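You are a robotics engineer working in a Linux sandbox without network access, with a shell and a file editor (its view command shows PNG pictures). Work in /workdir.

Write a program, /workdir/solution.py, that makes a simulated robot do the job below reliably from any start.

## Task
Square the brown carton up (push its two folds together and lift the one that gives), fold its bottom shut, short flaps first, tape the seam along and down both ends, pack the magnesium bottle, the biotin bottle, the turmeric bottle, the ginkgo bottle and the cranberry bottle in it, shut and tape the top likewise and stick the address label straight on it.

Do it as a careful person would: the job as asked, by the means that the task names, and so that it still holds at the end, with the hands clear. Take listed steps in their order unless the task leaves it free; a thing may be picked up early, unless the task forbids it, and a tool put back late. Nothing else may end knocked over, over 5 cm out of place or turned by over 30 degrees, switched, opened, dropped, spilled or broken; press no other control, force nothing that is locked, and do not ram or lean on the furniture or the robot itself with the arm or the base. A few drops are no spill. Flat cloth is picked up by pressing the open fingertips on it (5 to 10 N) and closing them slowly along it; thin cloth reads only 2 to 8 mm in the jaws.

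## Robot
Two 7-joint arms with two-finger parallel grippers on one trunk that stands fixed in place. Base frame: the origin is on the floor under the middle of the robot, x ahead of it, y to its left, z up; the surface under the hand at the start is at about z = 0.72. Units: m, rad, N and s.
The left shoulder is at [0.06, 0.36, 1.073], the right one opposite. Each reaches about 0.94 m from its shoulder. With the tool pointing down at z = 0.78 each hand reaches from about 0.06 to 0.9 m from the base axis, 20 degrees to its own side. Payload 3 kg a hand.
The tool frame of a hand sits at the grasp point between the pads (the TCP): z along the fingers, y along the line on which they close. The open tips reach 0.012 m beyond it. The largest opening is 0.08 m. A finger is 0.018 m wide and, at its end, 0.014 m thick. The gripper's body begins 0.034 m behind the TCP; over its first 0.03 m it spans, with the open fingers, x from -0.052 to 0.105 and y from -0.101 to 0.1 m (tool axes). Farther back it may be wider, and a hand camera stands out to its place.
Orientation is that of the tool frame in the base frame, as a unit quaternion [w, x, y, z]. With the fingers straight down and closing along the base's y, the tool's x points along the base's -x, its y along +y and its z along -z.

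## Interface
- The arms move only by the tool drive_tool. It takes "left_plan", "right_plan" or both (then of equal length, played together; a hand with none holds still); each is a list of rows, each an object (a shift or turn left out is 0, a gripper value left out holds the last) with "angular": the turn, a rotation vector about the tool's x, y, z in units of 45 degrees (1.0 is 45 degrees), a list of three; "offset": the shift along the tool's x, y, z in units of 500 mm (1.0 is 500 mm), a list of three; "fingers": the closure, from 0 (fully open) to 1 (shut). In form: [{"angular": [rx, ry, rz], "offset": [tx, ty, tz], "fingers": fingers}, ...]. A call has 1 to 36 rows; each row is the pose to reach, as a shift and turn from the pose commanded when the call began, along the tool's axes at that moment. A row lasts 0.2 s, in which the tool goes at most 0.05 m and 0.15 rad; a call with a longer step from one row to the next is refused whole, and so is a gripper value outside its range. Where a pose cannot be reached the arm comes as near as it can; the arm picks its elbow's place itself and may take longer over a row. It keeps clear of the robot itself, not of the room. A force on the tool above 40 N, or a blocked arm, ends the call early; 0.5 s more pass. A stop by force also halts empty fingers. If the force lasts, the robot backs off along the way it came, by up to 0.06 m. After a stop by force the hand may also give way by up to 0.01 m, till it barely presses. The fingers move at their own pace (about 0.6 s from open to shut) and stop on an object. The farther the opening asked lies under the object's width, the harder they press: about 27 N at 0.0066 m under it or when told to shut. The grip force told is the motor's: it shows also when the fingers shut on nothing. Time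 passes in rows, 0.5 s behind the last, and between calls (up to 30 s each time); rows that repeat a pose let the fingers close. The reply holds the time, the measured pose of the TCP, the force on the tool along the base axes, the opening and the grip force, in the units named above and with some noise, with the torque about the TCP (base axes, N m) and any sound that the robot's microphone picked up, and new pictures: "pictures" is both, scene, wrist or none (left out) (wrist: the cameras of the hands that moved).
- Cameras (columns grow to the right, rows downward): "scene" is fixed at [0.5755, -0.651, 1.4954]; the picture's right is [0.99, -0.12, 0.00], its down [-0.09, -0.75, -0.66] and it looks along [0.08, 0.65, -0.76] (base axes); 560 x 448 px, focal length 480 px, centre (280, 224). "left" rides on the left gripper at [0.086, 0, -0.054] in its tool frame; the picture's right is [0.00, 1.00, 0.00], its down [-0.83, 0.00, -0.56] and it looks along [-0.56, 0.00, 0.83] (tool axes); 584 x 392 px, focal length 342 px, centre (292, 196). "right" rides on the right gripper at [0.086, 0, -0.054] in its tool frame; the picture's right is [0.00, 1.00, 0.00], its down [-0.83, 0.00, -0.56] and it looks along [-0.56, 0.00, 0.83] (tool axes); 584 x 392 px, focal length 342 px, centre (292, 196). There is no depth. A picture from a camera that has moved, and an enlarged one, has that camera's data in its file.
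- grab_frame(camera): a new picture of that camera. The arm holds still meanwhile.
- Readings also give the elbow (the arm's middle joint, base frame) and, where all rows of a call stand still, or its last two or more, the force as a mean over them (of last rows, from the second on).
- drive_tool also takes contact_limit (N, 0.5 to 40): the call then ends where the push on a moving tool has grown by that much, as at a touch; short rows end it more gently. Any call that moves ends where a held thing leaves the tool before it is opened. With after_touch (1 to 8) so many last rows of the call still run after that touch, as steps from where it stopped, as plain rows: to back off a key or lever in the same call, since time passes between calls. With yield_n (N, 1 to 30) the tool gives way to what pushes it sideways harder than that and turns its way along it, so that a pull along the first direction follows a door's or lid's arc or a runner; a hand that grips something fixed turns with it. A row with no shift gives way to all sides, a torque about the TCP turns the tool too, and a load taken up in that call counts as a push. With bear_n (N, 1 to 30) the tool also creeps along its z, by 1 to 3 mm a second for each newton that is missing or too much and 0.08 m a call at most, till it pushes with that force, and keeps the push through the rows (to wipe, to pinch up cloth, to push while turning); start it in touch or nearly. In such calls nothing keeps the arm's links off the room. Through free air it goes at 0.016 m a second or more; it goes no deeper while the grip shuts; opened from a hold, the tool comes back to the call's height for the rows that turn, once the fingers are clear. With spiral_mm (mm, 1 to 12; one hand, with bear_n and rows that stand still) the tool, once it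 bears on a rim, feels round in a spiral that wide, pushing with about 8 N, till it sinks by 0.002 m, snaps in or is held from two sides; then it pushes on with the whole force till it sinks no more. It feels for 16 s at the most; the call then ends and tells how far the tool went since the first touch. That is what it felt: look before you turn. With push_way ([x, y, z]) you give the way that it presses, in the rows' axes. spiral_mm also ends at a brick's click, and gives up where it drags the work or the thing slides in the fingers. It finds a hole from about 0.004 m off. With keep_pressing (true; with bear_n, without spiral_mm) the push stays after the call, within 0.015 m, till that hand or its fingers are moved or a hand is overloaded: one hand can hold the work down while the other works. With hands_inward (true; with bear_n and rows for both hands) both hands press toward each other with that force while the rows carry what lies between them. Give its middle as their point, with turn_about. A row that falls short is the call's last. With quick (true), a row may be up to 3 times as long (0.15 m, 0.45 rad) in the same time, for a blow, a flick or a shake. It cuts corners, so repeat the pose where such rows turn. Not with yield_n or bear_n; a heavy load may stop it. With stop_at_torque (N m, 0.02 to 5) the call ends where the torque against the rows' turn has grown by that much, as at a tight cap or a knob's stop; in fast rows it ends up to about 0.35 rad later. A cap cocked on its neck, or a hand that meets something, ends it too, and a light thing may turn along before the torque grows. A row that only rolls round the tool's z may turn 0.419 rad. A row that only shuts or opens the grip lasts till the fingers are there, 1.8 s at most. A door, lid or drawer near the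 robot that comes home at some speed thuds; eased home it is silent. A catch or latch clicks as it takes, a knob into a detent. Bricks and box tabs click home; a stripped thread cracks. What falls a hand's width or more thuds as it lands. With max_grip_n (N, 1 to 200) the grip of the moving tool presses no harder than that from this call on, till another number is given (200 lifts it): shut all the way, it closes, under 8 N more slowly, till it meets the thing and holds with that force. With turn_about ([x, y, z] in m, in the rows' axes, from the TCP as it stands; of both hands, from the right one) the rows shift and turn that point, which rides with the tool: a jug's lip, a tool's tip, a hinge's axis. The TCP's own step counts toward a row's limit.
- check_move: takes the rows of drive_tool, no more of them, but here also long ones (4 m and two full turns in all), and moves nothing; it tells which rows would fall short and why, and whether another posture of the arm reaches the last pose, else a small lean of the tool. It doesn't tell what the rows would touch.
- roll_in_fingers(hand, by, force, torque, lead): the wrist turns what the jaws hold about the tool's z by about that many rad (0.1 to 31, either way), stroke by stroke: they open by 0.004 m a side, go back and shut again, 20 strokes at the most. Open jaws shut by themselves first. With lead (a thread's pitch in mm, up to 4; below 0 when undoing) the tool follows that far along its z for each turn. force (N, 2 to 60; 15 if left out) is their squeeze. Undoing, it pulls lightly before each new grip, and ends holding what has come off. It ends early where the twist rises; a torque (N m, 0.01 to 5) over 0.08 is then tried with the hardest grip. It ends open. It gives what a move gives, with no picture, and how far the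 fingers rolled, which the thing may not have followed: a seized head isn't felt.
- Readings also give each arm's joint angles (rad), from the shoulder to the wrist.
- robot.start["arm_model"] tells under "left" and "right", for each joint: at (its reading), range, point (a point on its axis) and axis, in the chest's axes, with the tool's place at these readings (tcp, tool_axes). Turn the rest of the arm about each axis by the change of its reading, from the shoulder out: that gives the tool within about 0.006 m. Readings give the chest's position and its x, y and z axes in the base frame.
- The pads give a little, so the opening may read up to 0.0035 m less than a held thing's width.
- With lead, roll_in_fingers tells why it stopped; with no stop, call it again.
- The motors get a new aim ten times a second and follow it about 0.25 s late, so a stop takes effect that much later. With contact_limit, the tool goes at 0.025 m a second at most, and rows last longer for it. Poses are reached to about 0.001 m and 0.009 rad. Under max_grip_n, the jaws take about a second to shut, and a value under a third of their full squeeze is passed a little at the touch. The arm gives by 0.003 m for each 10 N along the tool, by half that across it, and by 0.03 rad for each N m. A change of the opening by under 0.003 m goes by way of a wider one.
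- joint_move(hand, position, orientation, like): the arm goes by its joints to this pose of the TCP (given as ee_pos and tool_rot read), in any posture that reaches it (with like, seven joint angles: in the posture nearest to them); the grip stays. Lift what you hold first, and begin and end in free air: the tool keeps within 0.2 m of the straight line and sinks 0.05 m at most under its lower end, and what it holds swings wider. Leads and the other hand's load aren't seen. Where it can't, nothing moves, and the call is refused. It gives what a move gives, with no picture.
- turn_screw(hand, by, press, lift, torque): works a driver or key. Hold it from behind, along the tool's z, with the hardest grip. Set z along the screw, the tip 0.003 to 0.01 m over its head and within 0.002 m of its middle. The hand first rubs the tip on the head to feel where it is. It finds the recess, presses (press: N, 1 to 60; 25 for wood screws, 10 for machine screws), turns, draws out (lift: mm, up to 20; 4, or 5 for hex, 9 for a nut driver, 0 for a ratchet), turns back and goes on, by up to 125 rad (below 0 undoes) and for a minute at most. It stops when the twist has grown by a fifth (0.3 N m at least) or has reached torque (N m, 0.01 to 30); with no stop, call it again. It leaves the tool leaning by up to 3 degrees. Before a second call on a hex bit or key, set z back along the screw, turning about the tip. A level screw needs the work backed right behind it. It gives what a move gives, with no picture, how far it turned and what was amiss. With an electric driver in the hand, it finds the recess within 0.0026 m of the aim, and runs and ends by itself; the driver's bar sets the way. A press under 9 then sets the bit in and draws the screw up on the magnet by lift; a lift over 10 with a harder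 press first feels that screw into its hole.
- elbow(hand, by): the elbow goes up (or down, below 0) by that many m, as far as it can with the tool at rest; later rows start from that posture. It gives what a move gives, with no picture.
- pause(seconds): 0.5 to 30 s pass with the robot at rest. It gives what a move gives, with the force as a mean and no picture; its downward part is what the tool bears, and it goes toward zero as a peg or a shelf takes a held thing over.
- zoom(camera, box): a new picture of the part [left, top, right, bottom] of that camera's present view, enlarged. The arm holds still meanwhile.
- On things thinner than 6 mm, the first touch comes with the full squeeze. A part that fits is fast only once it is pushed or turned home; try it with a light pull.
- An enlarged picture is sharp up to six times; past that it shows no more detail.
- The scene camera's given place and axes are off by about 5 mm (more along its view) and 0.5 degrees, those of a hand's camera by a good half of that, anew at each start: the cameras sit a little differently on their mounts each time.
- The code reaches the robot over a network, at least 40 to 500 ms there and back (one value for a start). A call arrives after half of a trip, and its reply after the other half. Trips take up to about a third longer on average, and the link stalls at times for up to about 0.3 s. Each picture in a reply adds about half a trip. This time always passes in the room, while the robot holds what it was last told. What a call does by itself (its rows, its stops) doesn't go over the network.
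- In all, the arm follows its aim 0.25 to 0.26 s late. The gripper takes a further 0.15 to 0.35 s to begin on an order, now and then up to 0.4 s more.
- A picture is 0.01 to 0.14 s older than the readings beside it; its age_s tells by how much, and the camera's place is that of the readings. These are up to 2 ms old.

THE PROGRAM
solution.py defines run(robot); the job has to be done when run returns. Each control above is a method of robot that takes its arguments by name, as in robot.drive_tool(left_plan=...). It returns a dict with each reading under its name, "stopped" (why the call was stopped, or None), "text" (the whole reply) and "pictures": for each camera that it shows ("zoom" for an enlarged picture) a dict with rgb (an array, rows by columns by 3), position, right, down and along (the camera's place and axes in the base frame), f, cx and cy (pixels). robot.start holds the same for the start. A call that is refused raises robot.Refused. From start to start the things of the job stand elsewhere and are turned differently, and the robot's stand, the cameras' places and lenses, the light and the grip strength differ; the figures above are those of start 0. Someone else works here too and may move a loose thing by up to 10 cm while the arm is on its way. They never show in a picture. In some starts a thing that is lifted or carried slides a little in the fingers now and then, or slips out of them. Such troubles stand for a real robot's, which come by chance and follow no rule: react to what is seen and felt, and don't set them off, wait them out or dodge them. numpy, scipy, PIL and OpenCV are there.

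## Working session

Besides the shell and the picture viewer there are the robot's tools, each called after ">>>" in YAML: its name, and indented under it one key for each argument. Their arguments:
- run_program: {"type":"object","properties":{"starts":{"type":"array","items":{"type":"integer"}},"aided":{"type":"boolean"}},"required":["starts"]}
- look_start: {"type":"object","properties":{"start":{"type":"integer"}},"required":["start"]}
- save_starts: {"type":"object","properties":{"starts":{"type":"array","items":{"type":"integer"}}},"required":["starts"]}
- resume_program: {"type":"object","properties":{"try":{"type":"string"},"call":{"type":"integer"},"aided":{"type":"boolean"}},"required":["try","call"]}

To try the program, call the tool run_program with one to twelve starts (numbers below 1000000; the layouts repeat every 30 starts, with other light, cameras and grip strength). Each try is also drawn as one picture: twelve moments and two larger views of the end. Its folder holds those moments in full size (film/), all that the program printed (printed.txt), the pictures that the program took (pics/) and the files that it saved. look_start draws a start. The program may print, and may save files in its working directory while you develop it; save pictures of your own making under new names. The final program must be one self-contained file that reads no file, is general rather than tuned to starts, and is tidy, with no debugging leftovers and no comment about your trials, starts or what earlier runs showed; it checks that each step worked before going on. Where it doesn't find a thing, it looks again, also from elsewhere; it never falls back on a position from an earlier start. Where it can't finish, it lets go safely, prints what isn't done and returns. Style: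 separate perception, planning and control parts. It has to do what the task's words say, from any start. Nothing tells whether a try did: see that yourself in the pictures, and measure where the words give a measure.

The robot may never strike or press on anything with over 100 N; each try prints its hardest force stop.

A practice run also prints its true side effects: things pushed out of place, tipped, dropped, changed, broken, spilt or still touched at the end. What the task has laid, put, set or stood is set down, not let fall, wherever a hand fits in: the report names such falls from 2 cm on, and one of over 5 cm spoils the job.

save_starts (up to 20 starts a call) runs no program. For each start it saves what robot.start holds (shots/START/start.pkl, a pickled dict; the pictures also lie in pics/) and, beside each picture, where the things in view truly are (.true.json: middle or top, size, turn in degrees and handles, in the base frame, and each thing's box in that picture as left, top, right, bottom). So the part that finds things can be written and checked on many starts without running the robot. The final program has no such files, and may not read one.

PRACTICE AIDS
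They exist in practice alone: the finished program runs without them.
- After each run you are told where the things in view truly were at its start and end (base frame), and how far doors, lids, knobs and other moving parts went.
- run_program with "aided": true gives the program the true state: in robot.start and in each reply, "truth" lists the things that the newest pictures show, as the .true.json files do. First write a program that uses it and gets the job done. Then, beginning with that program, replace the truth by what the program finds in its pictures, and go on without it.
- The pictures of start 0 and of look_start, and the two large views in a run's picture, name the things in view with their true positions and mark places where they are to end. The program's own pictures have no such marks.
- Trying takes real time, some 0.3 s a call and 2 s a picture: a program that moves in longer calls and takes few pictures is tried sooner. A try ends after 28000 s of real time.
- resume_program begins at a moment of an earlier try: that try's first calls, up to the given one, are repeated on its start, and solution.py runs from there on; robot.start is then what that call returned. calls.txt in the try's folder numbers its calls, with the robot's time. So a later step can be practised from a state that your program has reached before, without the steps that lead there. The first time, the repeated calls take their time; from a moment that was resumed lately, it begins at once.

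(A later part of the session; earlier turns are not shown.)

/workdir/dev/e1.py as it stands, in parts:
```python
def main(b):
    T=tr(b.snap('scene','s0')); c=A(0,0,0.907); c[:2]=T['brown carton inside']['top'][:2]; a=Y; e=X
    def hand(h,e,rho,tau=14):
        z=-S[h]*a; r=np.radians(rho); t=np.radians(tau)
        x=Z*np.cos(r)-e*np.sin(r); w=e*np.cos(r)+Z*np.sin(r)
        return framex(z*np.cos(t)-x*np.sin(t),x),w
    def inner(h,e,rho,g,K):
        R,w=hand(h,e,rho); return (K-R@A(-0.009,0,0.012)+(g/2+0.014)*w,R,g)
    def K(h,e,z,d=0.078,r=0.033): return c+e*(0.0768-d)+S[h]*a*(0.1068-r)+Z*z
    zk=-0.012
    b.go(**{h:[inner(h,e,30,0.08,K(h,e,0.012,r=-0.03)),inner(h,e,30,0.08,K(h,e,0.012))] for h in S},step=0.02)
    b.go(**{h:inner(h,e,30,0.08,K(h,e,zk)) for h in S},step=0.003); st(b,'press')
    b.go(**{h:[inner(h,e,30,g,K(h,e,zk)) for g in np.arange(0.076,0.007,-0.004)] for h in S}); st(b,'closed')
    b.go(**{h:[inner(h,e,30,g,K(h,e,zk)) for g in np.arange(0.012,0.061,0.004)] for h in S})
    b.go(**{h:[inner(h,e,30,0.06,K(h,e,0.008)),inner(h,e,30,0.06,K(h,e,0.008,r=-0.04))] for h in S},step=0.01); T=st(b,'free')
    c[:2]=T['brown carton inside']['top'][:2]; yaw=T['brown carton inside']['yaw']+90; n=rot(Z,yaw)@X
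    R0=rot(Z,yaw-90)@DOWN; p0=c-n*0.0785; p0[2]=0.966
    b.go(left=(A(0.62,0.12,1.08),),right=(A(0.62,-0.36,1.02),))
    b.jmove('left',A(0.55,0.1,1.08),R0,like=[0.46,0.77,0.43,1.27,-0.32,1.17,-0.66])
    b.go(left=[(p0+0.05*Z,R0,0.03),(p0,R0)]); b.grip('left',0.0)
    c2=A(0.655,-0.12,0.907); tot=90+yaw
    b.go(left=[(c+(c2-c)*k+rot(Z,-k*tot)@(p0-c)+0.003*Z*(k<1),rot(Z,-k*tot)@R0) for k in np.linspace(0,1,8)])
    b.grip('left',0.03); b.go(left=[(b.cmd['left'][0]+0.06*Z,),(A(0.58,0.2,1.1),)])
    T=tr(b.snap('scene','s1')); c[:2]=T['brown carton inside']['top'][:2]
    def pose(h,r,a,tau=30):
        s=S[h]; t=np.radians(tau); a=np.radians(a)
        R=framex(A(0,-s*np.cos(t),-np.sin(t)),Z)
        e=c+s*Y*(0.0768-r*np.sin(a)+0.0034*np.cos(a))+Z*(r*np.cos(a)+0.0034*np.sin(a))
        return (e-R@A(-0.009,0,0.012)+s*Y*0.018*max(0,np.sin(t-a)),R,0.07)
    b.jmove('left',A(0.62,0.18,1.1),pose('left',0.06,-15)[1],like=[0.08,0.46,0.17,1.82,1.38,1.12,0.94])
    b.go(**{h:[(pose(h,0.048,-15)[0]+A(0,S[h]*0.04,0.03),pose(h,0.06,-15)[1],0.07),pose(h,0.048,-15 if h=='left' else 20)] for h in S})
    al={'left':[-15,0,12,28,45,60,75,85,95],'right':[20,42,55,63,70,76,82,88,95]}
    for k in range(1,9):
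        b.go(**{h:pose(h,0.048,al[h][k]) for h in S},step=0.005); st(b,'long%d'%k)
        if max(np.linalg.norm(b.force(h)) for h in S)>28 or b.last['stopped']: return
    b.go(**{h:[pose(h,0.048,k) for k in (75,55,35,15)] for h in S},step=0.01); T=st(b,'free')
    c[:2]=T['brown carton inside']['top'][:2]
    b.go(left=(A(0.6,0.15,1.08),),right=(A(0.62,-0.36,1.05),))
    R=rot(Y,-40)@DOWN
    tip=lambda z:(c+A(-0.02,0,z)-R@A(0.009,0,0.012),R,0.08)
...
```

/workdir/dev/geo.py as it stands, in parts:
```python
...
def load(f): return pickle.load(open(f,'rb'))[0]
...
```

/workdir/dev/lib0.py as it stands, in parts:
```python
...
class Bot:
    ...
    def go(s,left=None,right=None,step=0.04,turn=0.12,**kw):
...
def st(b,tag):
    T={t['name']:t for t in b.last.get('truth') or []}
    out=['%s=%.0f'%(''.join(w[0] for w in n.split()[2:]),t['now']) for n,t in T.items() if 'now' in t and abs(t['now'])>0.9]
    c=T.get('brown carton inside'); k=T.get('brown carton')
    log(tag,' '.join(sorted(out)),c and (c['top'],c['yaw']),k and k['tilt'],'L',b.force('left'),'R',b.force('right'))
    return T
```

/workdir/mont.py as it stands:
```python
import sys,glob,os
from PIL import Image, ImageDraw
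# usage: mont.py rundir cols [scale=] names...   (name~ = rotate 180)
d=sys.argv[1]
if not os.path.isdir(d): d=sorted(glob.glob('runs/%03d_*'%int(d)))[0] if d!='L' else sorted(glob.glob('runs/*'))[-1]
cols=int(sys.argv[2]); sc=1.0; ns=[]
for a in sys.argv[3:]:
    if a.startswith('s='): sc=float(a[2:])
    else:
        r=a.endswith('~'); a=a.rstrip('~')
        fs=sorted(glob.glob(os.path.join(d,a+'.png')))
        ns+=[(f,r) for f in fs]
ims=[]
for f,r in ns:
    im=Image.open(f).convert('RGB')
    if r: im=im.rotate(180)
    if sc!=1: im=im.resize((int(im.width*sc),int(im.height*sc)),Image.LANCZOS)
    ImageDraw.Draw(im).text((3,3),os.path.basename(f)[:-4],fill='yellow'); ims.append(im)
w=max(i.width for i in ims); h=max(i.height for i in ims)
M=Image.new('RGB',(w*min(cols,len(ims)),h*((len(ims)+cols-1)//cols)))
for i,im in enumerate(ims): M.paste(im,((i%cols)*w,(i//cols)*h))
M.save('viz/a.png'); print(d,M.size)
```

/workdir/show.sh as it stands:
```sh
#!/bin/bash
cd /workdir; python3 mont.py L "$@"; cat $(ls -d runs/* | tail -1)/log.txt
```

View /workdir/viz/a.png

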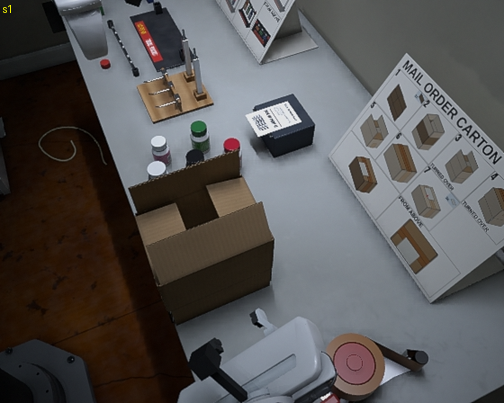

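```bash
cd /workdir; python3 - <<'EOF'
s=open('dev/e1.py').read()
i=s.index("    zk=-0.012"); j=s.index("    c[:2]=T['brown carton inside']['top'][:2]; yaw")
s=s[:i]+"""    zk=-0.010; d=0.092
    b.go(**{h:[inner(h,e,30,0.08,K(h,e,0.012,d,r=-0.03)),inner(h,e,30,0.08,K(h,e,0.012,d))] for h in S},step=0.02); st(b,'in')
    b.go(**{h:inner(h,e,30,0.08,K(h,e,zk,d)) for h in S},step=0.003); st(b,'press')
    path=[(30,0.076),(30,0.072),(30,0.068),(30,0.064),(30,0.060),(29,0.056),(28,0.052),(26,0.048),(24,0.044),(21,0.04),(18,0.04),(15,0.04),(12,0.04),(9,0.04),(6,0.04),(3,0.04),(0,0.04)]
    for part in (path[:6],path[6:12],path[12:]):
        b.go(**{h:[inner(h,e,r,g,K(h,e,zk,d)) for r,g in part] for h in S}); st(b,'closed')
    b.go(**{h:[inner(h,e,r,g,K(h,e,zk,d)) for r,g in path[:2:-1]] for h in S})
    b.go(**{h:[inner(h,e,30,0.064,K(h,e,0.008,d)),inner(h,e,30,0.064,K(h,e,0.008,d,r=-0.04))] for h in S},step=0.01); T=st(b,'free')
"""+s[j:]
s=s.replace("al={'left':[-15,0,12,28,45,60,75,85,95],'right':[20,42,55,63,70,76,82,88,95]}","al={'left':[-15,0,5,5,0,30,60,80,95],'right':[20,45,62,80,97,97,97,97,95]}")
open('dev/e1.py','w').write(s)
EOF
cat dev/lib0.py dev/e1.py > solution.py
```

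```text
(no output)
```

>>> resume_program:
  try: "runs/030_start18"
  call: 69
  aided: true

```text
start 18: the program ran to its end; ended at 208 s after 37 calls; force stops 0; side effects: order carton back bottom is still touched; order carton front bottom is still touched; picture: runs/033_start18/film.png
truly, at the start (base frame, m): brown carton middle [0.735, -0.06, 0.722], turned -90.0 degrees; magnesium bottle middle [0.625, 0.125, 0.764], turned -80.0 degrees; brown carton inside top [0.685, -0.06, 0.798], turned -90.0 degrees; biotin bottle middle [0.655, 0.21, 0.758], turned -105.0 degrees; turmeric bottle middle [0.715, 0.125, 0.763], turned -65.0 degrees; ginkgo bottle middle [0.755, 0.21, 0.761], turned -90.0 degrees; cranberry bottle middle [0.805, 0.125, 0.762], turned -98.0 degrees; address label middle [0.93, 0.165, 0.795], turned -90.0 degrees; brown carton back bottom flap middle [0.641, -0.21, 0.731], turned to 0.0 degrees (shut 90.0, open 0.0); brown carton front bottom flap middle [0.641, -0.06, 0.722], turned to 0.0 degrees (shut 90.0, open 0.0); brown carton left bottom flap middle [0.645, -0.03, 0.728], turned to 0.0 degrees (shut 90.0, open 0.0); brown carton back wall middle [0.735, -0.21, 0.731], turned to 178.0 degrees (shut 90.0, open 0.0); brown carton right wall middle [0.735, -0.24, 0.724], turned to 2.0 degrees (shut 90.0, open 0.0); brown carton left wall middle [0.735, -0.03, 0.728], turned to 2.0 degrees (shut 90.0, open 0.0); display hook middle [0.721, 0.363, 0.755], turned -90.0 degrees; stand post middle [0.815, 0.375, 0.809], turned -90.0 degrees
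truly, at the end (base frame, m): brown carton middle [0.654, -0.047, 0.851], turned -179.0 degrees; magnesium bottle middle [0.625, 0.125, 0.764], turned -80.0 degrees; brown carton inside top [0.655, -0.123, 0.901], turned -179.0 degrees; biotin bottle middle [0.655, 0.21, 0.758], turned -105.0 degrees; turmeric bottle middle [0.715, 0.125, 0.763], turned -65.0 degrees; ginkgo bottle middle [0.755, 0.21, 0.761], turned -90.0 degrees; cranberry bottle middle [0.805, 0.125, 0.762], turned -98.0 degrees; address label middle [0.93, 0.165, 0.795], turned -90.0 degrees; brown carton front bottom flap middle [0.655, -0.085, 0.908], turned to 89.2 degrees (shut 90.0, open 0.0); brown carton back bottom flap middle [0.649, -0.162, 0.908], turned to 89.3 degrees (shut 90.0, open 0.0); brown carton right bottom flap middle [0.583, -0.126, 0.903], turned to 89.7 degrees (shut 90.0, open 0.0); brown carton left bottom flap middle [0.721, -0.121, 0.903], turned to 89.7 degrees (shut 90.0, open 0.0); brown carton back wall middle [0.65, -0.2, 0.851], turned to 92.5 degrees (shut 90.0, open 0.0); brown carton right wall middle [0.545, -0.124, 0.851], turned to 87.5 degrees (shut 90.0, open 0.0); brown carton left wall middle [0.759, -0.122, 0.851], turned to 87.5 degrees (shut 90.0, open 0.0); brown carton back top flap middle [0.65, -0.199, 0.758], turned to 2.3 degrees (shut 90.0, open 0.0)
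truly, parts that move: brown carton back bottom flap turns from 90 (shut) to 0 (open) degrees: 0 at the start, 0 to 90.3 on the way, 89.3 at the end; brown carton front bottom flap turns from 90 (shut) to 0 (open) degrees: 0 at the start, -1.3 to 89.2 on the way, 89.2 at the end; brown carton left bottom flap turns from 90 (shut) to 0 (open) degrees: 0 at the start, 0 to 95.1 on the way, 89.7 at the end; brown carton back wall turns from 90 (shut) to 0 (open) degrees: 178 at the start, 92 to 178 on the way, 92.5 at the end; brown carton right wall turns from 90 (shut) to 0 (open) degrees: 2 at the start, 2 to 88 on the way, 87.5 at the end; brown carton left wall turns from 90 (shut) to 0 (open) degrees: 2 at the start, 2 to 88 on the way, 87.5 at the end; brown carton right bottom flap turns from 90 (shut) to 0 (open) degrees: 88.1 at the start, 88.1 to 94.8 on the way, 89.7 at the end; brown carton left top flap turns from 90 (shut) to 0 (open) degrees: 0 at the start, 0 to 0 on the way, 0 at the end
```

```bash
cd /workdir; ./show.sh 3 s=0.9 s1 s2 | cut -c1-200; tail -1 $(ls -d runs/* | tail -1)/calls.txt
```

```text
runs/033_start18 (1008, 403)
 bbf=28 bw=92 lbf=80 ltf=0 lw=88 rbf=88 rtf=-0 rw=88 ([0.596, -0.116, 0.851], -90.0, 90)
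in bbf=28 bw=92 fbf=-1 lbf=80 lw=88 rbf=88 rw=88 ([0.673, -0.117, 0.901], -90.0) 90 L [0.4 0.3 0.3] R [-0.2  0.5  0.3]
press bbf=28 bw=92 fbf=-1 lbf=91 lw=88 rbf=90 rw=88 ([0.673, -0.117, 0.901], -90.0) 90 L [-0.3  0.  11.6] R [ 0.9  1.3 14.3]
closed bbf=47 bw=92 fbf=-1 lbf=91 lw=88 rbf=91 rw=88 ([0.672, -0.117, 0.901], -90.0) 90 L [ 1.3 -0.2 11.6] R [ 1.1 -0.7 14.3]
closed bbf=81 bw=92 fbf=-1 lbf=95 lw=88 rbf=95 rw=88 ([0.67, -0.117, 0.901], -91.0) 90 L [1.7 0.7 7.5] R [-0.7  1.   9.9]
closed bbf=90 bw=92 fbf=-1 lbf=90 lw=88 rbf=90 rw=88 ([0.672, -0.117, 0.901], -91.0) 90 L [ 1.2  1.4 18.3] R [ 0.1 -2.2 23.7]
free bbf=45 bw=92 fbf=-1 lbf=85 lw=88 rbf=88 rw=88 ([0.67, -0.117, 0.901], -91.0) 90 L [ 0.6 -0.2 -0.5] R [0.5 0.  0.4]
 bbf=44 btf=-0 bw=92 fbf=-0 lbf=84 lw=88 rbf=88 rw=88 ([0.654, -0.04, 0.851], -180.0, 90)
long1 bbf=44 bw=92 lbf=84 lw=88 rbf=88 rw=88 ([0.655, -0.116, 0.901], -180.0) 90 L [0.1 0.2 0.1] R [-0.7  0.7 -0.1]
long2 bbf=60 bw=92 fbf=3 lbf=86 lw=88 rbf=89 rw=88 ([0.655, -0.116, 0.901], -180.0) 90 L [0.3 1.7 1.9] R [-0.4 -1.   2.1]
long3 bbf=76 bw=93 fbf=3 lbf=88 lw=87 rbf=89 rw=87 ([0.655, -0.116, 0.901], -180.0) 90 L [0.2 1.3 0.6] R [-0.2 -1.2  3.3]
long4 bbf=90 bw=93 fbf=1 lbf=90 lw=87 rbf=90 rw=87 ([0.655, -0.116, 0.901], -180.0) 90 L [0.1 0.2 0. ] R [-1.8 -0.8  7.6]
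long5 bbf=90 btf=4 bw=93 fbf=21 lbf=90 lw=87 rbf=90 rw=87 ([0.656, -0.121, 0.901], -180.0) 90 L [-0.9  5.9 -0.2] R [-0.5 -5.1  9.6]
long6 bbf=90 btf=5 bw=93 fbf=47 lbf=90 lw=87 rbf=90 rw=87 ([0.656, -0.123, 0.901], -180.0) 90 L [0.5 2.7 7.8] R [-0.6 -2.2  7.5]
long7 bbf=90 btf=4 bw=93 fbf=72 lbf=90 lw=87 rbf=90 rw=87 ([0.656, -0.121, 0.901], -180.0) 90 L [ 1.1 -0.4  7.2] R [0.3 0.9 7.4]
long8 bbf=90 btf=4 bw=93 fbf=89 lbf=90 lw=87 rbf=90 rw=87 ([0.656, -0.121, 0.901], -180.0) 90 L [ 0.8 -1.3  6.1] R [1.3 1.3 5.7]
free bbf=52 btf=2 bw=92 fbf=44 lbf=88 lw=88 rbf=89 rw=88 ([0.655, -0.12, 0.901], -180.0) 90 L [ 0.9 -0.1 -0.3] R [-0.4  0.2  0.8]
 left t=199.9 [ 0.634  -0.1203  0.9821] err [-0.2 -0.3  0.1] 0.3 F [ 0.2 -1.   1.2] gap 0.0802 q [ 0.17  0.66  0.72  1.66 -1.36  0.83  1.61]
z0.040 bbf=52 btf=2 bw=92 fbf=44 lbf=88 lw=88 rbf=89 rw=88 ([0.655, -0.12, 0.901], -180.0) 90 L [-0.2  0.3 -0.5] R [0.8 0.1 0.2]
z0.025 bbf=59 btf=2 bw=92 fbf=54 lbf=89 lw=88 rbf=89 rw=88 ([0.655, -0.123, 0.901], -179.0) 90 L [-0.7  0.6  2.1] R [-1.   0.6 -0.4]
z0.012 bbf=72 btf=4 bw=92 fbf=66 lbf=89 lw=88 rbf=89 rw=88 ([0.655, -0.125, 0.901], -179.0) 90 L [0.7 2.2 7.4] R [-0.3 -0.5 -0.4]
z0.003 bbf=80 btf=3 bw=92 fbf=78 lbf=89 lw=88 rbf=90 rw=88 ([0.655, -0.124, 0.901], -179.0) 90 L [-0.4  0.5 10.5] R [-0.7  0.7  0.2]
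z-0.002 bbf=86 btf=2 bw=92 fbf=85 lbf=90 lw=88 rbf=90 rw=88 ([0.655, -0.123, 0.901], -179.0) 90 L [ 1.8 -0.4 12.4] R [-0.3  0.5  0.5]
z-0.005 bbf=89 btf=2 bw=92 fbf=89 lbf=90 lw=88 rbf=90 rw=88 ([0.655, -0.123, 0.901], -179.0) 90 L [-1.1  1.2 13.5] R [ 0.1 -0.3  0.2]
106 207.8 s grab_frame
```

```bash
cd /workdir; ls; ls runs | tail -5; cat dev/lib0.py; cat dev/e1.py
```

```text
dev
mont.py
pics
runs
shots
show.sh
solution.py
start0
tools_montage.py
viz
029_start18
030_start18
031_start18
032_start18
033_start18
import numpy as np, time, os, pickle
from scipy.spatial.transform import Rotation as Rot
from PIL import Image
A=lambda *v: np.array(v,float)
def unit(v):
    v=np.asarray(v,float); return v/np.linalg.norm(v)
def frame(z,y):
    z=unit(z); y=np.asarray(y,float); y=unit(y-z*(y@z)); return np.column_stack([np.cross(y,z),y,z])
def framex(z,x):
    z=unit(z); x=np.asarray(x,float); x=unit(x-z*(x@z)); return np.column_stack([x,np.cross(z,x),z])
def rot(axis,deg): return Rot.from_rotvec(unit(axis)*np.radians(deg)).as_matrix()
def q2R(q): return Rot.from_quat([q[1],q[2],q[3],q[0]]).as_matrix()
def R2q(R):
    q=Rot.from_matrix(R).as_quat(); return [float(q[3]),float(q[0]),float(q[1]),float(q[2])]
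DOWN=frame([0,0,-1],[0,1,0])
X,Y,Z=np.eye(3)
class Stop(Exception): pass
def run(robot):
    try: main(Bot(robot))
    except Stop: log('STOP')
    except robot.Refused as e:
        import traceback; log('REFUSED',e,traceback.extract_tb(e.__traceback__)[1].line)
class Bot:
    def __init__(s,robot):
        s.r=robot; s.last=robot.start; s.cmd={}; s.n=0
        for h in ('left','right'): s.sync(h)
    def meas(s,h): return np.array(s.last[h+'_ee_pos']),q2R(s.last[h+'_tool_rot'])
    def sync(s,h): s.cmd[h]=s.meas(h)
    def force(s,h): return np.array(s.last[h+'_wrist_force'])
    def gap(s,h): return s.last[h+'_finger_gap']
    def rows(s,h,poses):
        p0,R0=s.cmd[h]; out=[]
        for p,R,g in poses:
            r={'offset':(R0.T@(p-p0)/0.5).tolist(),'angular':(Rot.from_matrix(R0.T@R).as_rotvec()/(np.pi/4)).tolist()}
            if g is not None: r['fingers']=float(np.clip(1-g/0.08,0,1))
            out.append(r)
        return out
    def play(s,plans,**kw):
        n=len(next(iter(plans.values())))
        for i in range(0,n,36):
            part={h:v[i:i+36] for h,v in plans.items()}
            k=dict(kw)
            if i+36<n: k.pop('pictures',None)
            s.last=s.r.drive_tool(**{h+'_plan':s.rows(h,v) for h,v in part.items()},**k)
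            for h,v in part.items():
                if s.last['stopped']: s.sync(h)
                else:
                    s.cmd[h]=(v[-1][0],v[-1][1]); p,R=s.meas(h)
                    if (h+' hand out of reach') in s.last['text'] or 'bear_n' in kw or 'yield_n' in kw:
                        s.sync(h)
                        if (h+' hand out of reach') in s.last['text']:
                            log('SHORT',h,((p-v[-1][0])*1000).round(1))
                            if np.linalg.norm(p-v[-1][0])>0.015: log([l for l in s.last['text'].split('\n') if 'reach' in l][0][:200]); raise Stop()
            extra=[l for l in s.last['text'].split('\n') if not l.startswith(('left_','right_','time_s','chest','stops so far','left joints','right joints','pictures'))]
            if extra: log('TEXT',[e[:130] for e in extra])
            if s.last['stopped']:
                break
        return s.last
    def go(s,left=None,right=None,step=0.04,turn=0.12,**kw):
        ways={h:w for h,w in (('left',left),('right',right)) if w is not None}
        ways={h:(w if isinstance(w,list) else [w]) for h,w in ways.items()}
        m=len(next(iter(ways.values())))
        cur={h:s.cmd[h] for h in ways}; plans={h:[] for h in ways}
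        for k in range(m):
            tg={}; n=1
            for h in ways:
                w=tuple(ways[h][k])+(None,None)
                p=cur[h][0] if w[0] is None else np.array(w[0],float); R=cur[h][1] if w[1] is None else w[1]
                rv=Rot.from_matrix(cur[h][1].T@R).as_rotvec()
                n=max(n,int(np.ceil(np.linalg.norm(p-cur[h][0])/step-1e-6)),int(np.ceil(np.linalg.norm(rv)/turn-1e-6)))
                tg[h]=(p,R,rv,w[2])
            for h,(p,R,rv,g) in tg.items():
                for i in range(1,n+1):
                    plans[h].append((cur[h][0]+(p-cur[h][0])*i/n,cur[h][1]@Rot.from_rotvec(rv*i/n).as_matrix(),g))
                cur[h]=(p,R)
        return s.play(plans,**kw)
    def grip(s,h,g,**kw):
        p,R=s.cmd[h]; return s.play({h:[(p,R,g)]},**kw)
    def jmove(s,h,p,R,like=None):
        kw={} if like is None else {'like':list(map(float,like))}
        s.last=s.r.joint_move(hand=h,position=list(map(float,p)),orientation=R2q(R),**kw); s.sync(h); return s.last
    def snap(s,cam,name,box=None):
        r=s.r.grab_frame(camera=cam) if box is None else s.r.zoom(camera=cam,box=list(box))
        pic=r['pictures']['zoom' if box is not None else cam]
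        Image.fromarray(pic['rgb']).save(name+'.png'); pickle.dump((pic,r.get('truth')),open(name+'.pkl','wb'))
        return r
    def rep(s,tag='',hs=('left','right')):
        for h in hs:
            p,R=s.meas(h); c=s.cmd[h]
            log(tag,h,'t=%.1f'%s.last['time_s'],p.round(4),'err',((p-c[0])*1000).round(1),round(np.degrees(Rot.from_matrix(R.T@c[1]).magnitude()),1),'F',s.force(h),'gap',s.gap(h),'q',np.round(s.last[h+'_joint angles'],2))
_log=open('log.txt','w') if os.path.basename(os.getcwd())!='workdir' else __import__('sys').stdout
def log(*a): print(*a,file=_log,flush=True)
def tr(r,tag=''):
    T={t['name']:t for t in r.get('truth') or []}
    out=[]
    for n,t in T.items():
        if 'now' in t: out.append('%s=%.0f'%(''.join(w[0] for w in n.split()[2:]),t['now']))
    c=T.get('brown carton')
    log(tag,' '.join(sorted(out)),c and (c['centre'],c['yaw'],c['tilt']))
    return T
def camframe(look,up):
    C=frame(look,np.cross(-np.asarray(up,float),look))
    Ct=frame([-0.5626,0,0.8268],[0,1,0])
    return C@Ct.T
def campose(at,target,up=(0,0,-1)):
    R=camframe(unit(np.asarray(target)-at),up); return at-R@A(0.086,0,-0.054),R
def ft(b,h,tag='',sec=1):
    b.last=b.r.pause(seconds=sec); log(tag,h,'F',b.force(h),'T',b.last[h+'_ft_torque'],'gap',b.gap(h),b.last[h+'_grasp_force'])

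S={'left':1,'right':-1}
ROLLER=A(-0.187,-0.034,0.003)
def gunpose(Pr,s,gam):
    g=np.radians(gam); u=-Z*np.cos(g)-s*np.sin(g); v=s*np.cos(g)-Z*np.sin(g)
    R=np.column_stack([-u,-v,np.cross(u,v)]); return Pr-R@ROLLER,R
def st(b,tag):
    T={t['name']:t for t in b.last.get('truth') or []}
    out=['%s=%.0f'%(''.join(w[0] for w in n.split()[2:]),t['now']) for n,t in T.items() if 'now' in t and abs(t['now'])>0.9]
    c=T.get('brown carton inside'); k=T.get('brown carton')
    log(tag,' '.join(sorted(out)),c and (c['top'],c['yaw']),k and k['tilt'],'L',b.force('left'),'R',b.force('right'))
    return T
def main(b):
    T=tr(b.snap('scene','s0')); c=A(0,0,0.907); c[:2]=T['brown carton inside']['top'][:2]; a=Y; e=X
    def hand(h,e,rho,tau=14):
        z=-S[h]*a; r=np.radians(rho); t=np.radians(tau)
        x=Z*np.cos(r)-e*np.sin(r); w=e*np.cos(r)+Z*np.sin(r)
        return framex(z*np.cos(t)-x*np.sin(t),x),w
    def inner(h,e,rho,g,K):
        R,w=hand(h,e,rho); return (K-R@A(-0.009,0,0.012)+(g/2+0.014)*w,R,g)
    def K(h,e,z,d=0.078,r=0.033): return c+e*(0.0768-d)+S[h]*a*(0.1068-r)+Z*z
    zk=-0.010; d=0.092
    b.go(**{h:[inner(h,e,30,0.08,K(h,e,0.012,d,r=-0.03)),inner(h,e,30,0.08,K(h,e,0.012,d))] for h in S},step=0.02); st(b,'in')
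    b.go(**{h:inner(h,e,30,0.08,K(h,e,zk,d)) for h in S},step=0.003); st(b,'press')
    path=[(30,0.076),(30,0.072),(30,0.068),(30,0.064),(30,0.060),(29,0.056),(28,0.052),(26,0.048),(24,0.044),(21,0.04),(18,0.04),(15,0.04),(12,0.04),(9,0.04),(6,0.04),(3,0.04),(0,0.04)]
    for part in (path[:6],path[6:12],path[12:]):
        b.go(**{h:[inner(h,e,r,g,K(h,e,zk,d)) for r,g in part] for h in S}); st(b,'closed')
    b.go(**{h:[inner(h,e,r,g,K(h,e,zk,d)) for r,g in path[:2:-1]] for h in S})
    b.go(**{h:[inner(h,e,30,0.064,K(h,e,0.008,d)),inner(h,e,30,0.064,K(h,e,0.008,d,r=-0.04))] for h in S},step=0.01); T=st(b,'free')
    c[:2]=T['brown carton inside']['top'][:2]; yaw=T['brown carton inside']['yaw']+90; n=rot(Z,yaw)@X
    R0=rot(Z,yaw-90)@DOWN; p0=c-n*0.0785; p0[2]=0.966
    b.go(left=(A(0.62,0.12,1.08),),right=(A(0.62,-0.36,1.02),))
    b.jmove('left',A(0.55,0.1,1.08),R0,like=[0.46,0.77,0.43,1.27,-0.32,1.17,-0.66])
    b.go(left=[(p0+0.05*Z,R0,0.03),(p0,R0)]); b.grip('left',0.0)
    c2=A(0.655,-0.12,0.907); tot=90+yaw
    b.go(left=[(c+(c2-c)*k+rot(Z,-k*tot)@(p0-c)+0.003*Z*(k<1),rot(Z,-k*tot)@R0) for k in np.linspace(0,1,8)])
    b.grip('left',0.03); b.go(left=[(b.cmd['left'][0]+0.06*Z,),(A(0.58,0.2,1.1),)])
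    T=tr(b.snap('scene','s1')); c[:2]=T['brown carton inside']['top'][:2]
    def pose(h,r,a,tau=30):
        s=S[h]; t=np.radians(tau); a=np.radians(a)
        R=framex(A(0,-s*np.cos(t),-np.sin(t)),Z)
        e=c+s*Y*(0.0768-r*np.sin(a)+0.0034*np.cos(a))+Z*(r*np.cos(a)+0.0034*np.sin(a))
        return (e-R@A(-0.009,0,0.012)+s*Y*0.018*max(0,np.sin(t-a)),R,0.07)
    b.jmove('left',A(0.62,0.18,1.1),pose('left',0.06,-15)[1],like=[0.08,0.46,0.17,1.82,1.38,1.12,0.94])
    b.go(**{h:[(pose(h,0.048,-15)[0]+A(0,S[h]*0.04,0.03),pose(h,0.06,-15)[1],0.07),pose(h,0.048,-15 if h=='left' else 20)] for h in S})
    al={'left':[-15,0,5,5,0,30,60,80,95],'right':[20,45,62,80,97,97,97,97,95]}
    for k in range(1,9):
        b.go(**{h:pose(h,0.048,al[h][k]) for h in S},step=0.005); st(b,'long%d'%k)
        if max(np.linalg.norm(b.force(h)) for h in S)>28 or b.last['stopped']: return
    b.go(**{h:[pose(h,0.048,k) for k in (75,55,35,15)] for h in S},step=0.01); T=st(b,'free')
    c[:2]=T['brown carton inside']['top'][:2]
    b.go(left=(A(0.6,0.15,1.08),),right=(A(0.62,-0.36,1.05),))
    R=rot(Y,-40)@DOWN
    tip=lambda z:(c+A(-0.02,0,z)-R@A(0.009,0,0.012),R,0.08)
    b.jmove('left',A(0.55,0.05,1.08),R,like=[0.5,0.5,0.2,1.7,-0.5,0.8,0.5])
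    b.go(left=[tip(0.09),tip(0.06)]); b.rep('',['left'])
    for z in (0.04,0.025,0.012,0.003,-0.002,-0.005):
        b.go(left=tip(z),step=0.006); st(b,'z%.3f'%z)
    b.snap('scene','s2')
```

```bash
cd /workdir; cat dev/off.py; cat show.sh; cat mont.py; cat dev/geo.py; cat runs/033_start18/calls.txt | tail -15; ls runs/033_start18 runs/033_start18/pics
```

```text
exec(open('/workdir/dev/lib0.py').read()); exec(open('/workdir/dev/kin.py').read())
np.set_printoptions(precision=3,suppress=True,linewidth=160)
def arms(n=18):
    st=pickle.load(open('/workdir/shots/%d/start.pkl'%n,'rb'))
    return st,{h:Arm(st['arm_model'][h],np.array(st['chest position'])) for h in ('left','right')}
def reach(arm,p,R,n=12,seed=0):
    rng=np.random.default_rng(seed); out=[]
    for k in range(n):
        q0=arm.at if k==0 else arm.lim[:,0]+(arm.lim[:,1]-arm.lim[:,0])*rng.uniform(0.15,0.85,7)
        q,e=arm.ik(p,R,q0,centre=0.05)
        out.append((e,q))
    ok=[q for e,q in out if e<1e-3]
    return ok if ok else min(e for e,q in out)
def track(arm,poses,q0,centre=0.02):
    q=np.array(q0); Q=[]
    for p,R in poses:
        q,e=arm.ik(p,R,q,n=30,centre=centre); Q.append(q)
        if e>2e-3: return None
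    return np.array(Q)
def options(arm,poses,n=16):
    ok=reach(arm,*poses[0],n=n)
    if not isinstance(ok,list): print('  first pose short',round(ok,3)); return
    seen=[]
    for q in ok:
        if any(np.abs(q-s).max()<0.5 for s in seen): continue
        seen.append(q); Q=track(arm,poses,q)
        if Q is None: print('  fail',q.round(2)); continue
        m=np.minimum(Q-arm.lim[:,0],arm.lim[:,1]-Q).min(0)
        print('  ok',q.round(2),'->',Q[-1].round(2),'margin %.2f j%d'%(m.min(),m.argmin()+1),'elbow',arm.fk(q)[2][3].round(2))
ROLLER=A(-0.187,-0.034,0.003)
def gunpose(Pr,s,gam):
    g=np.radians(gam); u=-Z*np.cos(g)-s*np.sin(g); v=s*np.cos(g)-Z*np.sin(g)
    R=np.column_stack([-u,-v,np.cross(u,v)]); return Pr-R@ROLLER,R
#!/bin/bash
cd /workdir; python3 mont.py L "$@"; cat $(ls -d runs/* | tail -1)/log.txt
import sys,glob,os
from PIL import Image, ImageDraw
# usage: mont.py rundir cols [scale=] names...   (name~ = rotate 180)
d=sys.argv[1]
if not os.path.isdir(d): d=sorted(glob.glob('runs/%03d_*'%int(d)))[0] if d!='L' else sorted(glob.glob('runs/*'))[-1]
cols=int(sys.argv[2]); sc=1.0; ns=[]
for a in sys.argv[3:]:
    if a.startswith('s='): sc=float(a[2:])
    else:
        r=a.endswith('~'); a=a.rstrip('~')
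        fs=sorted(glob.glob(os.path.join(d,a+'.png')))
        ns+=[(f,r) for f in fs]
ims=[]
for f,r in ns:
    im=Image.open(f).convert('RGB')
    if r: im=im.rotate(180)
    if sc!=1: im=im.resize((int(im.width*sc),int(im.height*sc)),Image.LANCZOS)
    ImageDraw.Draw(im).text((3,3),os.path.basename(f)[:-4],fill='yellow'); ims.append(im)
w=max(i.width for i in ims); h=max(i.height for i in ims)
M=Image.new('RGB',(w*min(cols,len(ims)),h*((len(ims)+cols-1)//cols)))
for i,im in enumerate(ims): M.paste(im,((i%cols)*w,(i//cols)*h))
M.save('viz/a.png'); print(d,M.size)
import numpy as np, pickle, cv2
from PIL import Image
def load(f): return pickle.load(open(f,'rb'))[0]
def back(pic,u,v,z):
    d=pic['along']+pic['right']*(u-pic['cx'])/pic['f']+pic['down']*(v-pic['cy'])/pic['f']
    return pic['position']+d*(z-pic['position'][2])/d[2]
def proj(pic,P):
    d=np.asarray(P)-pic['position']; w=d@pic['along']
    return np.stack([pic['cx']+pic['f']*(d@pic['right'])/w,pic['cy']+pic['f']*(d@pic['down'])/w],-1)
def rect(pic,o,ex,ey,w,h,res):
    U,V=np.meshgrid(np.arange(int(w/res))*res,np.arange(int(h/res))*res)
    P=np.asarray(o)+U[...,None]*np.asarray(ex)+V[...,None]*np.asarray(ey)
    uv=proj(pic,P).astype(np.float32)-0.5
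    return cv2.remap(pic['rgb'],uv[...,0],uv[...,1],cv2.INTER_CUBIC)
def grid(im,o0,o1,res,step=0.01,gain=1.5):
    im=np.clip(im*gain,0,255).astype(np.uint8).copy()
    for k in range(int(np.ceil(o0/step)),int((o0+im.shape[1]*res)/step)+1):
        u=int(round((k*step-o0)/res)); ov=im.copy(); cv2.line(ov,(u,0),(u,im.shape[0]),(0,255,255),1); im=cv2.addWeighted(ov,0.5 if k%5==0 else 0.15,im,0.5 if k%5==0 else 0.85,0)
        if k%5==0: cv2.putText(im,'%d'%round(k*step*1000),(u+2,12),0,0.4,(255,255,0))
    for k in range(int(np.ceil(o1/step)),int((o1+im.shape[0]*res)/step)+1):
        u=int(round((k*step-o1)/res)); ov=im.copy(); cv2.line(ov,(0,u),(im.shape[1],u),(0,255,255),1); im=cv2.addWeighted(ov,0.5 if k%5==0 else 0.15,im,0.5 if k%5==0 else 0.85,0)
        if k%5==0: cv2.putText(im,'%d'%round(k*step*1000),(2,u-2),0,0.4,(255,255,0))
    return im
92 184.9 s drive_tool
93 186.7 s drive_tool
94 188.2 s drive_tool
95 189.7 s drive_tool
96 192.2 s drive_tool
97 194.2 s drive_tool
98 197.8 s joint_move
99 199.9 s drive_tool
100 201.5 s drive_tool
101 202.9 s drive_tool
102 204.3 s drive_tool
103 205.5 s drive_tool
104 206.5 s drive_tool
105 207.5 s drive_tool
106 207.8 s grab_frame
runs/033_start18:
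calls.txt
film
film.png
log.txt
pics
printed.txt
s0.pkl
s0.png
s1.pkl
s1.png
s2.pkl
s2.png
solution.py

runs/033_start18/pics:
096_scene.json
096_scene.png
097_scene.json
097_scene.png
115_scene.json
115_scene.png
139_scene.json
139_scene.png
```

View /workdir/runs/033_start18/film.png

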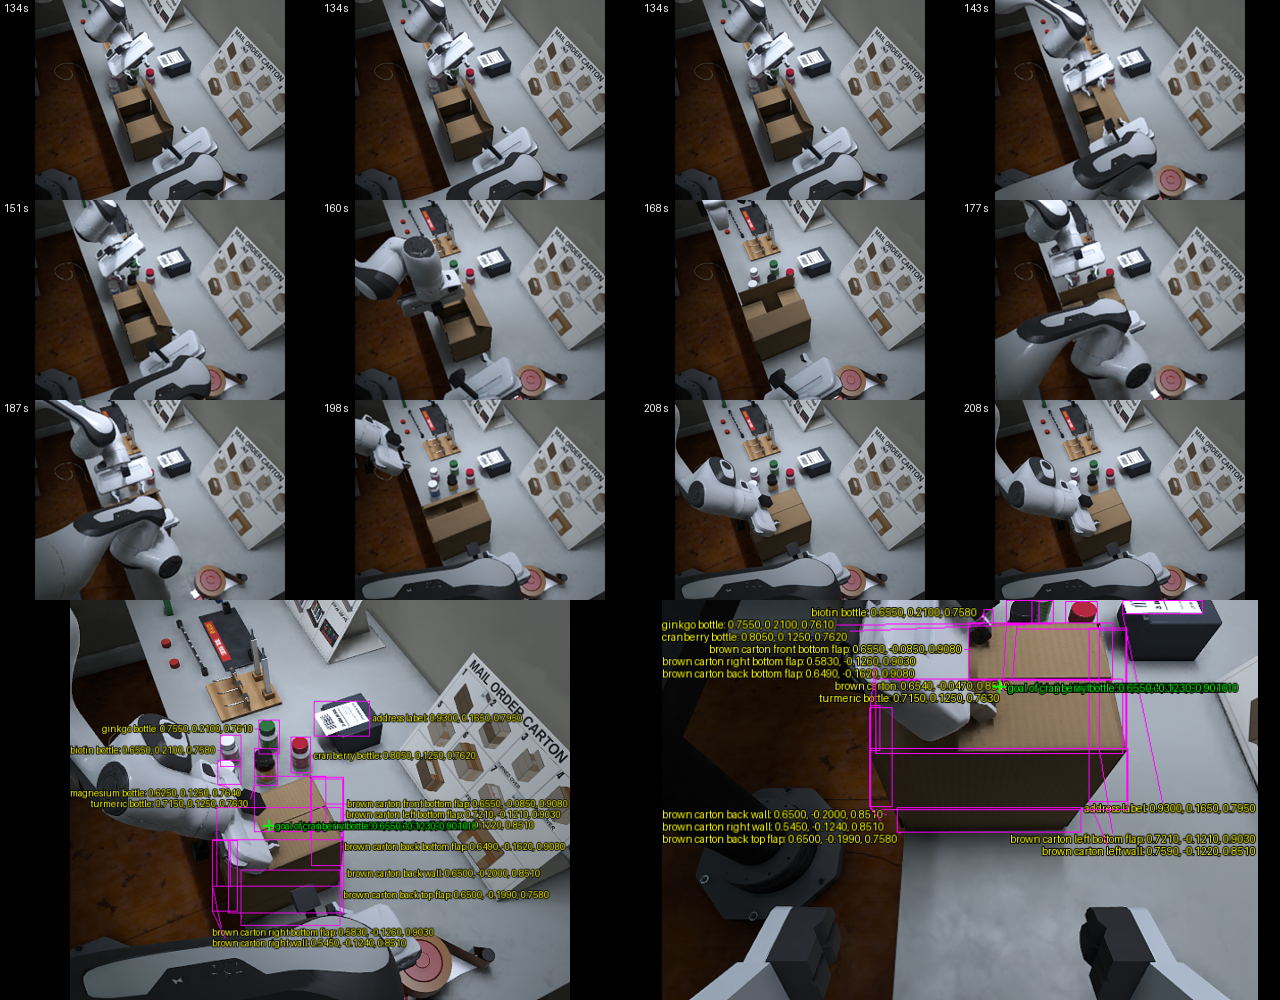

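View /workdir/start0/pics/000_scene.png

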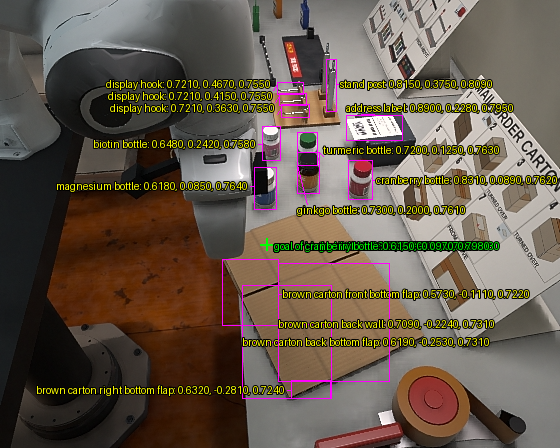

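```bash
cd /workdir; cat start0/pics/*scene*.json | head -c 1500; echo; python3 -c "
import json
for t in json.load(open('shots/18/pics/'+[f for f in __import__('os').listdir('shots/18/pics') if 'scene' in f and 'true' in f][0])): print(t)
"; ls runs/009_start18 runs/010_start18 runs/011_start18; cat runs/010_start18/solution.py | sed -n '/^def run/,$p' | tail -40
```

```text
{"position": [0.5755, -0.651, 1.4954], "right": [0.9928, -0.1197, 0.0], "down": [-0.0904, -0.7496, -0.6557], "along": [0.0785, 0.6509, -0.7551], "f": 479.6, "cx": 280.0, "cy": 224.0, "age_s": 0.109}
time_s
things
runs/009_start18:
calls.txt
film
film.png
log.txt
pics
printed.txt
s2.pkl
s2.png
s3_06.pkl
s3_06.png
s3_12.pkl
s3_12.png
s3_20.pkl
s3_20.png
s3_30.pkl
s3_30.png
s3_40.pkl
s3_40.png
s4.pkl
s4.png
solution.py

runs/010_start18:
calls.txt
film
film.png
g0.pkl
g0.png
g1.pkl
g1.png
g1z.pkl
g1z.png
g2z.pkl
g2z.png
g3.pkl
g3.png
g4.pkl
g4.png
log.txt
pics
printed.txt
solution.py

runs/011_start18:
calls.txt
film
film.png
log.txt
pics
printed.txt
solution.py
t0.pkl
t0.png
t1.pkl
t1.png
t2.pkl
t2.png
t3.pkl
t3.png
def run(robot):
    b=Bot(robot)
    Rg=rot(Z,10); c=A(0.779,-0.428,0.749)
    g=c+Rg@A(-0.045,-0.017,0.003)
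    R=Rg@DOWN
    b.go(right=[(g+A(0,0,0.1),R,0.05),(g+A(0,0,0.02),R,0.05)])
    b.go(right=(g,),step=0.01)
    b.grip('right',0.0); ft(b,'right','grip')
    b.go(right=(g+A(0,0,0.1),),step=0.02); ft(b,'right','lift')
    T=tr(b.snap('right','g0')); log(T.get('red tape gun'))
    b.go(right=(A(0.6,-0.25,1.0),rot(Z,45)@DOWN)); ft(b,'right','moved')
    p,Rr=b.meas('right'); tip=p+rot(Z,45)@A(0.19,-0.035,0)
    b.jmove('left',*campose(tip+A(-0.05,0.2,0.12),tip))
    T=tr(b.snap('left','g1')); log(T.get('red tape gun'))
    b.snap('left','g1z',[192,130,392,264])
    b.go(left=campose(tip+A(-0.05,0.12,0.2),tip))
    b.snap('left','g2z',[192,130,392,264])
    b.go(right=(None,rot(Z,100)@DOWN)); ft(b,'right','moved')
    b.snap('left','g3')
    b.snap('scene','g4')
    b.rep()
```

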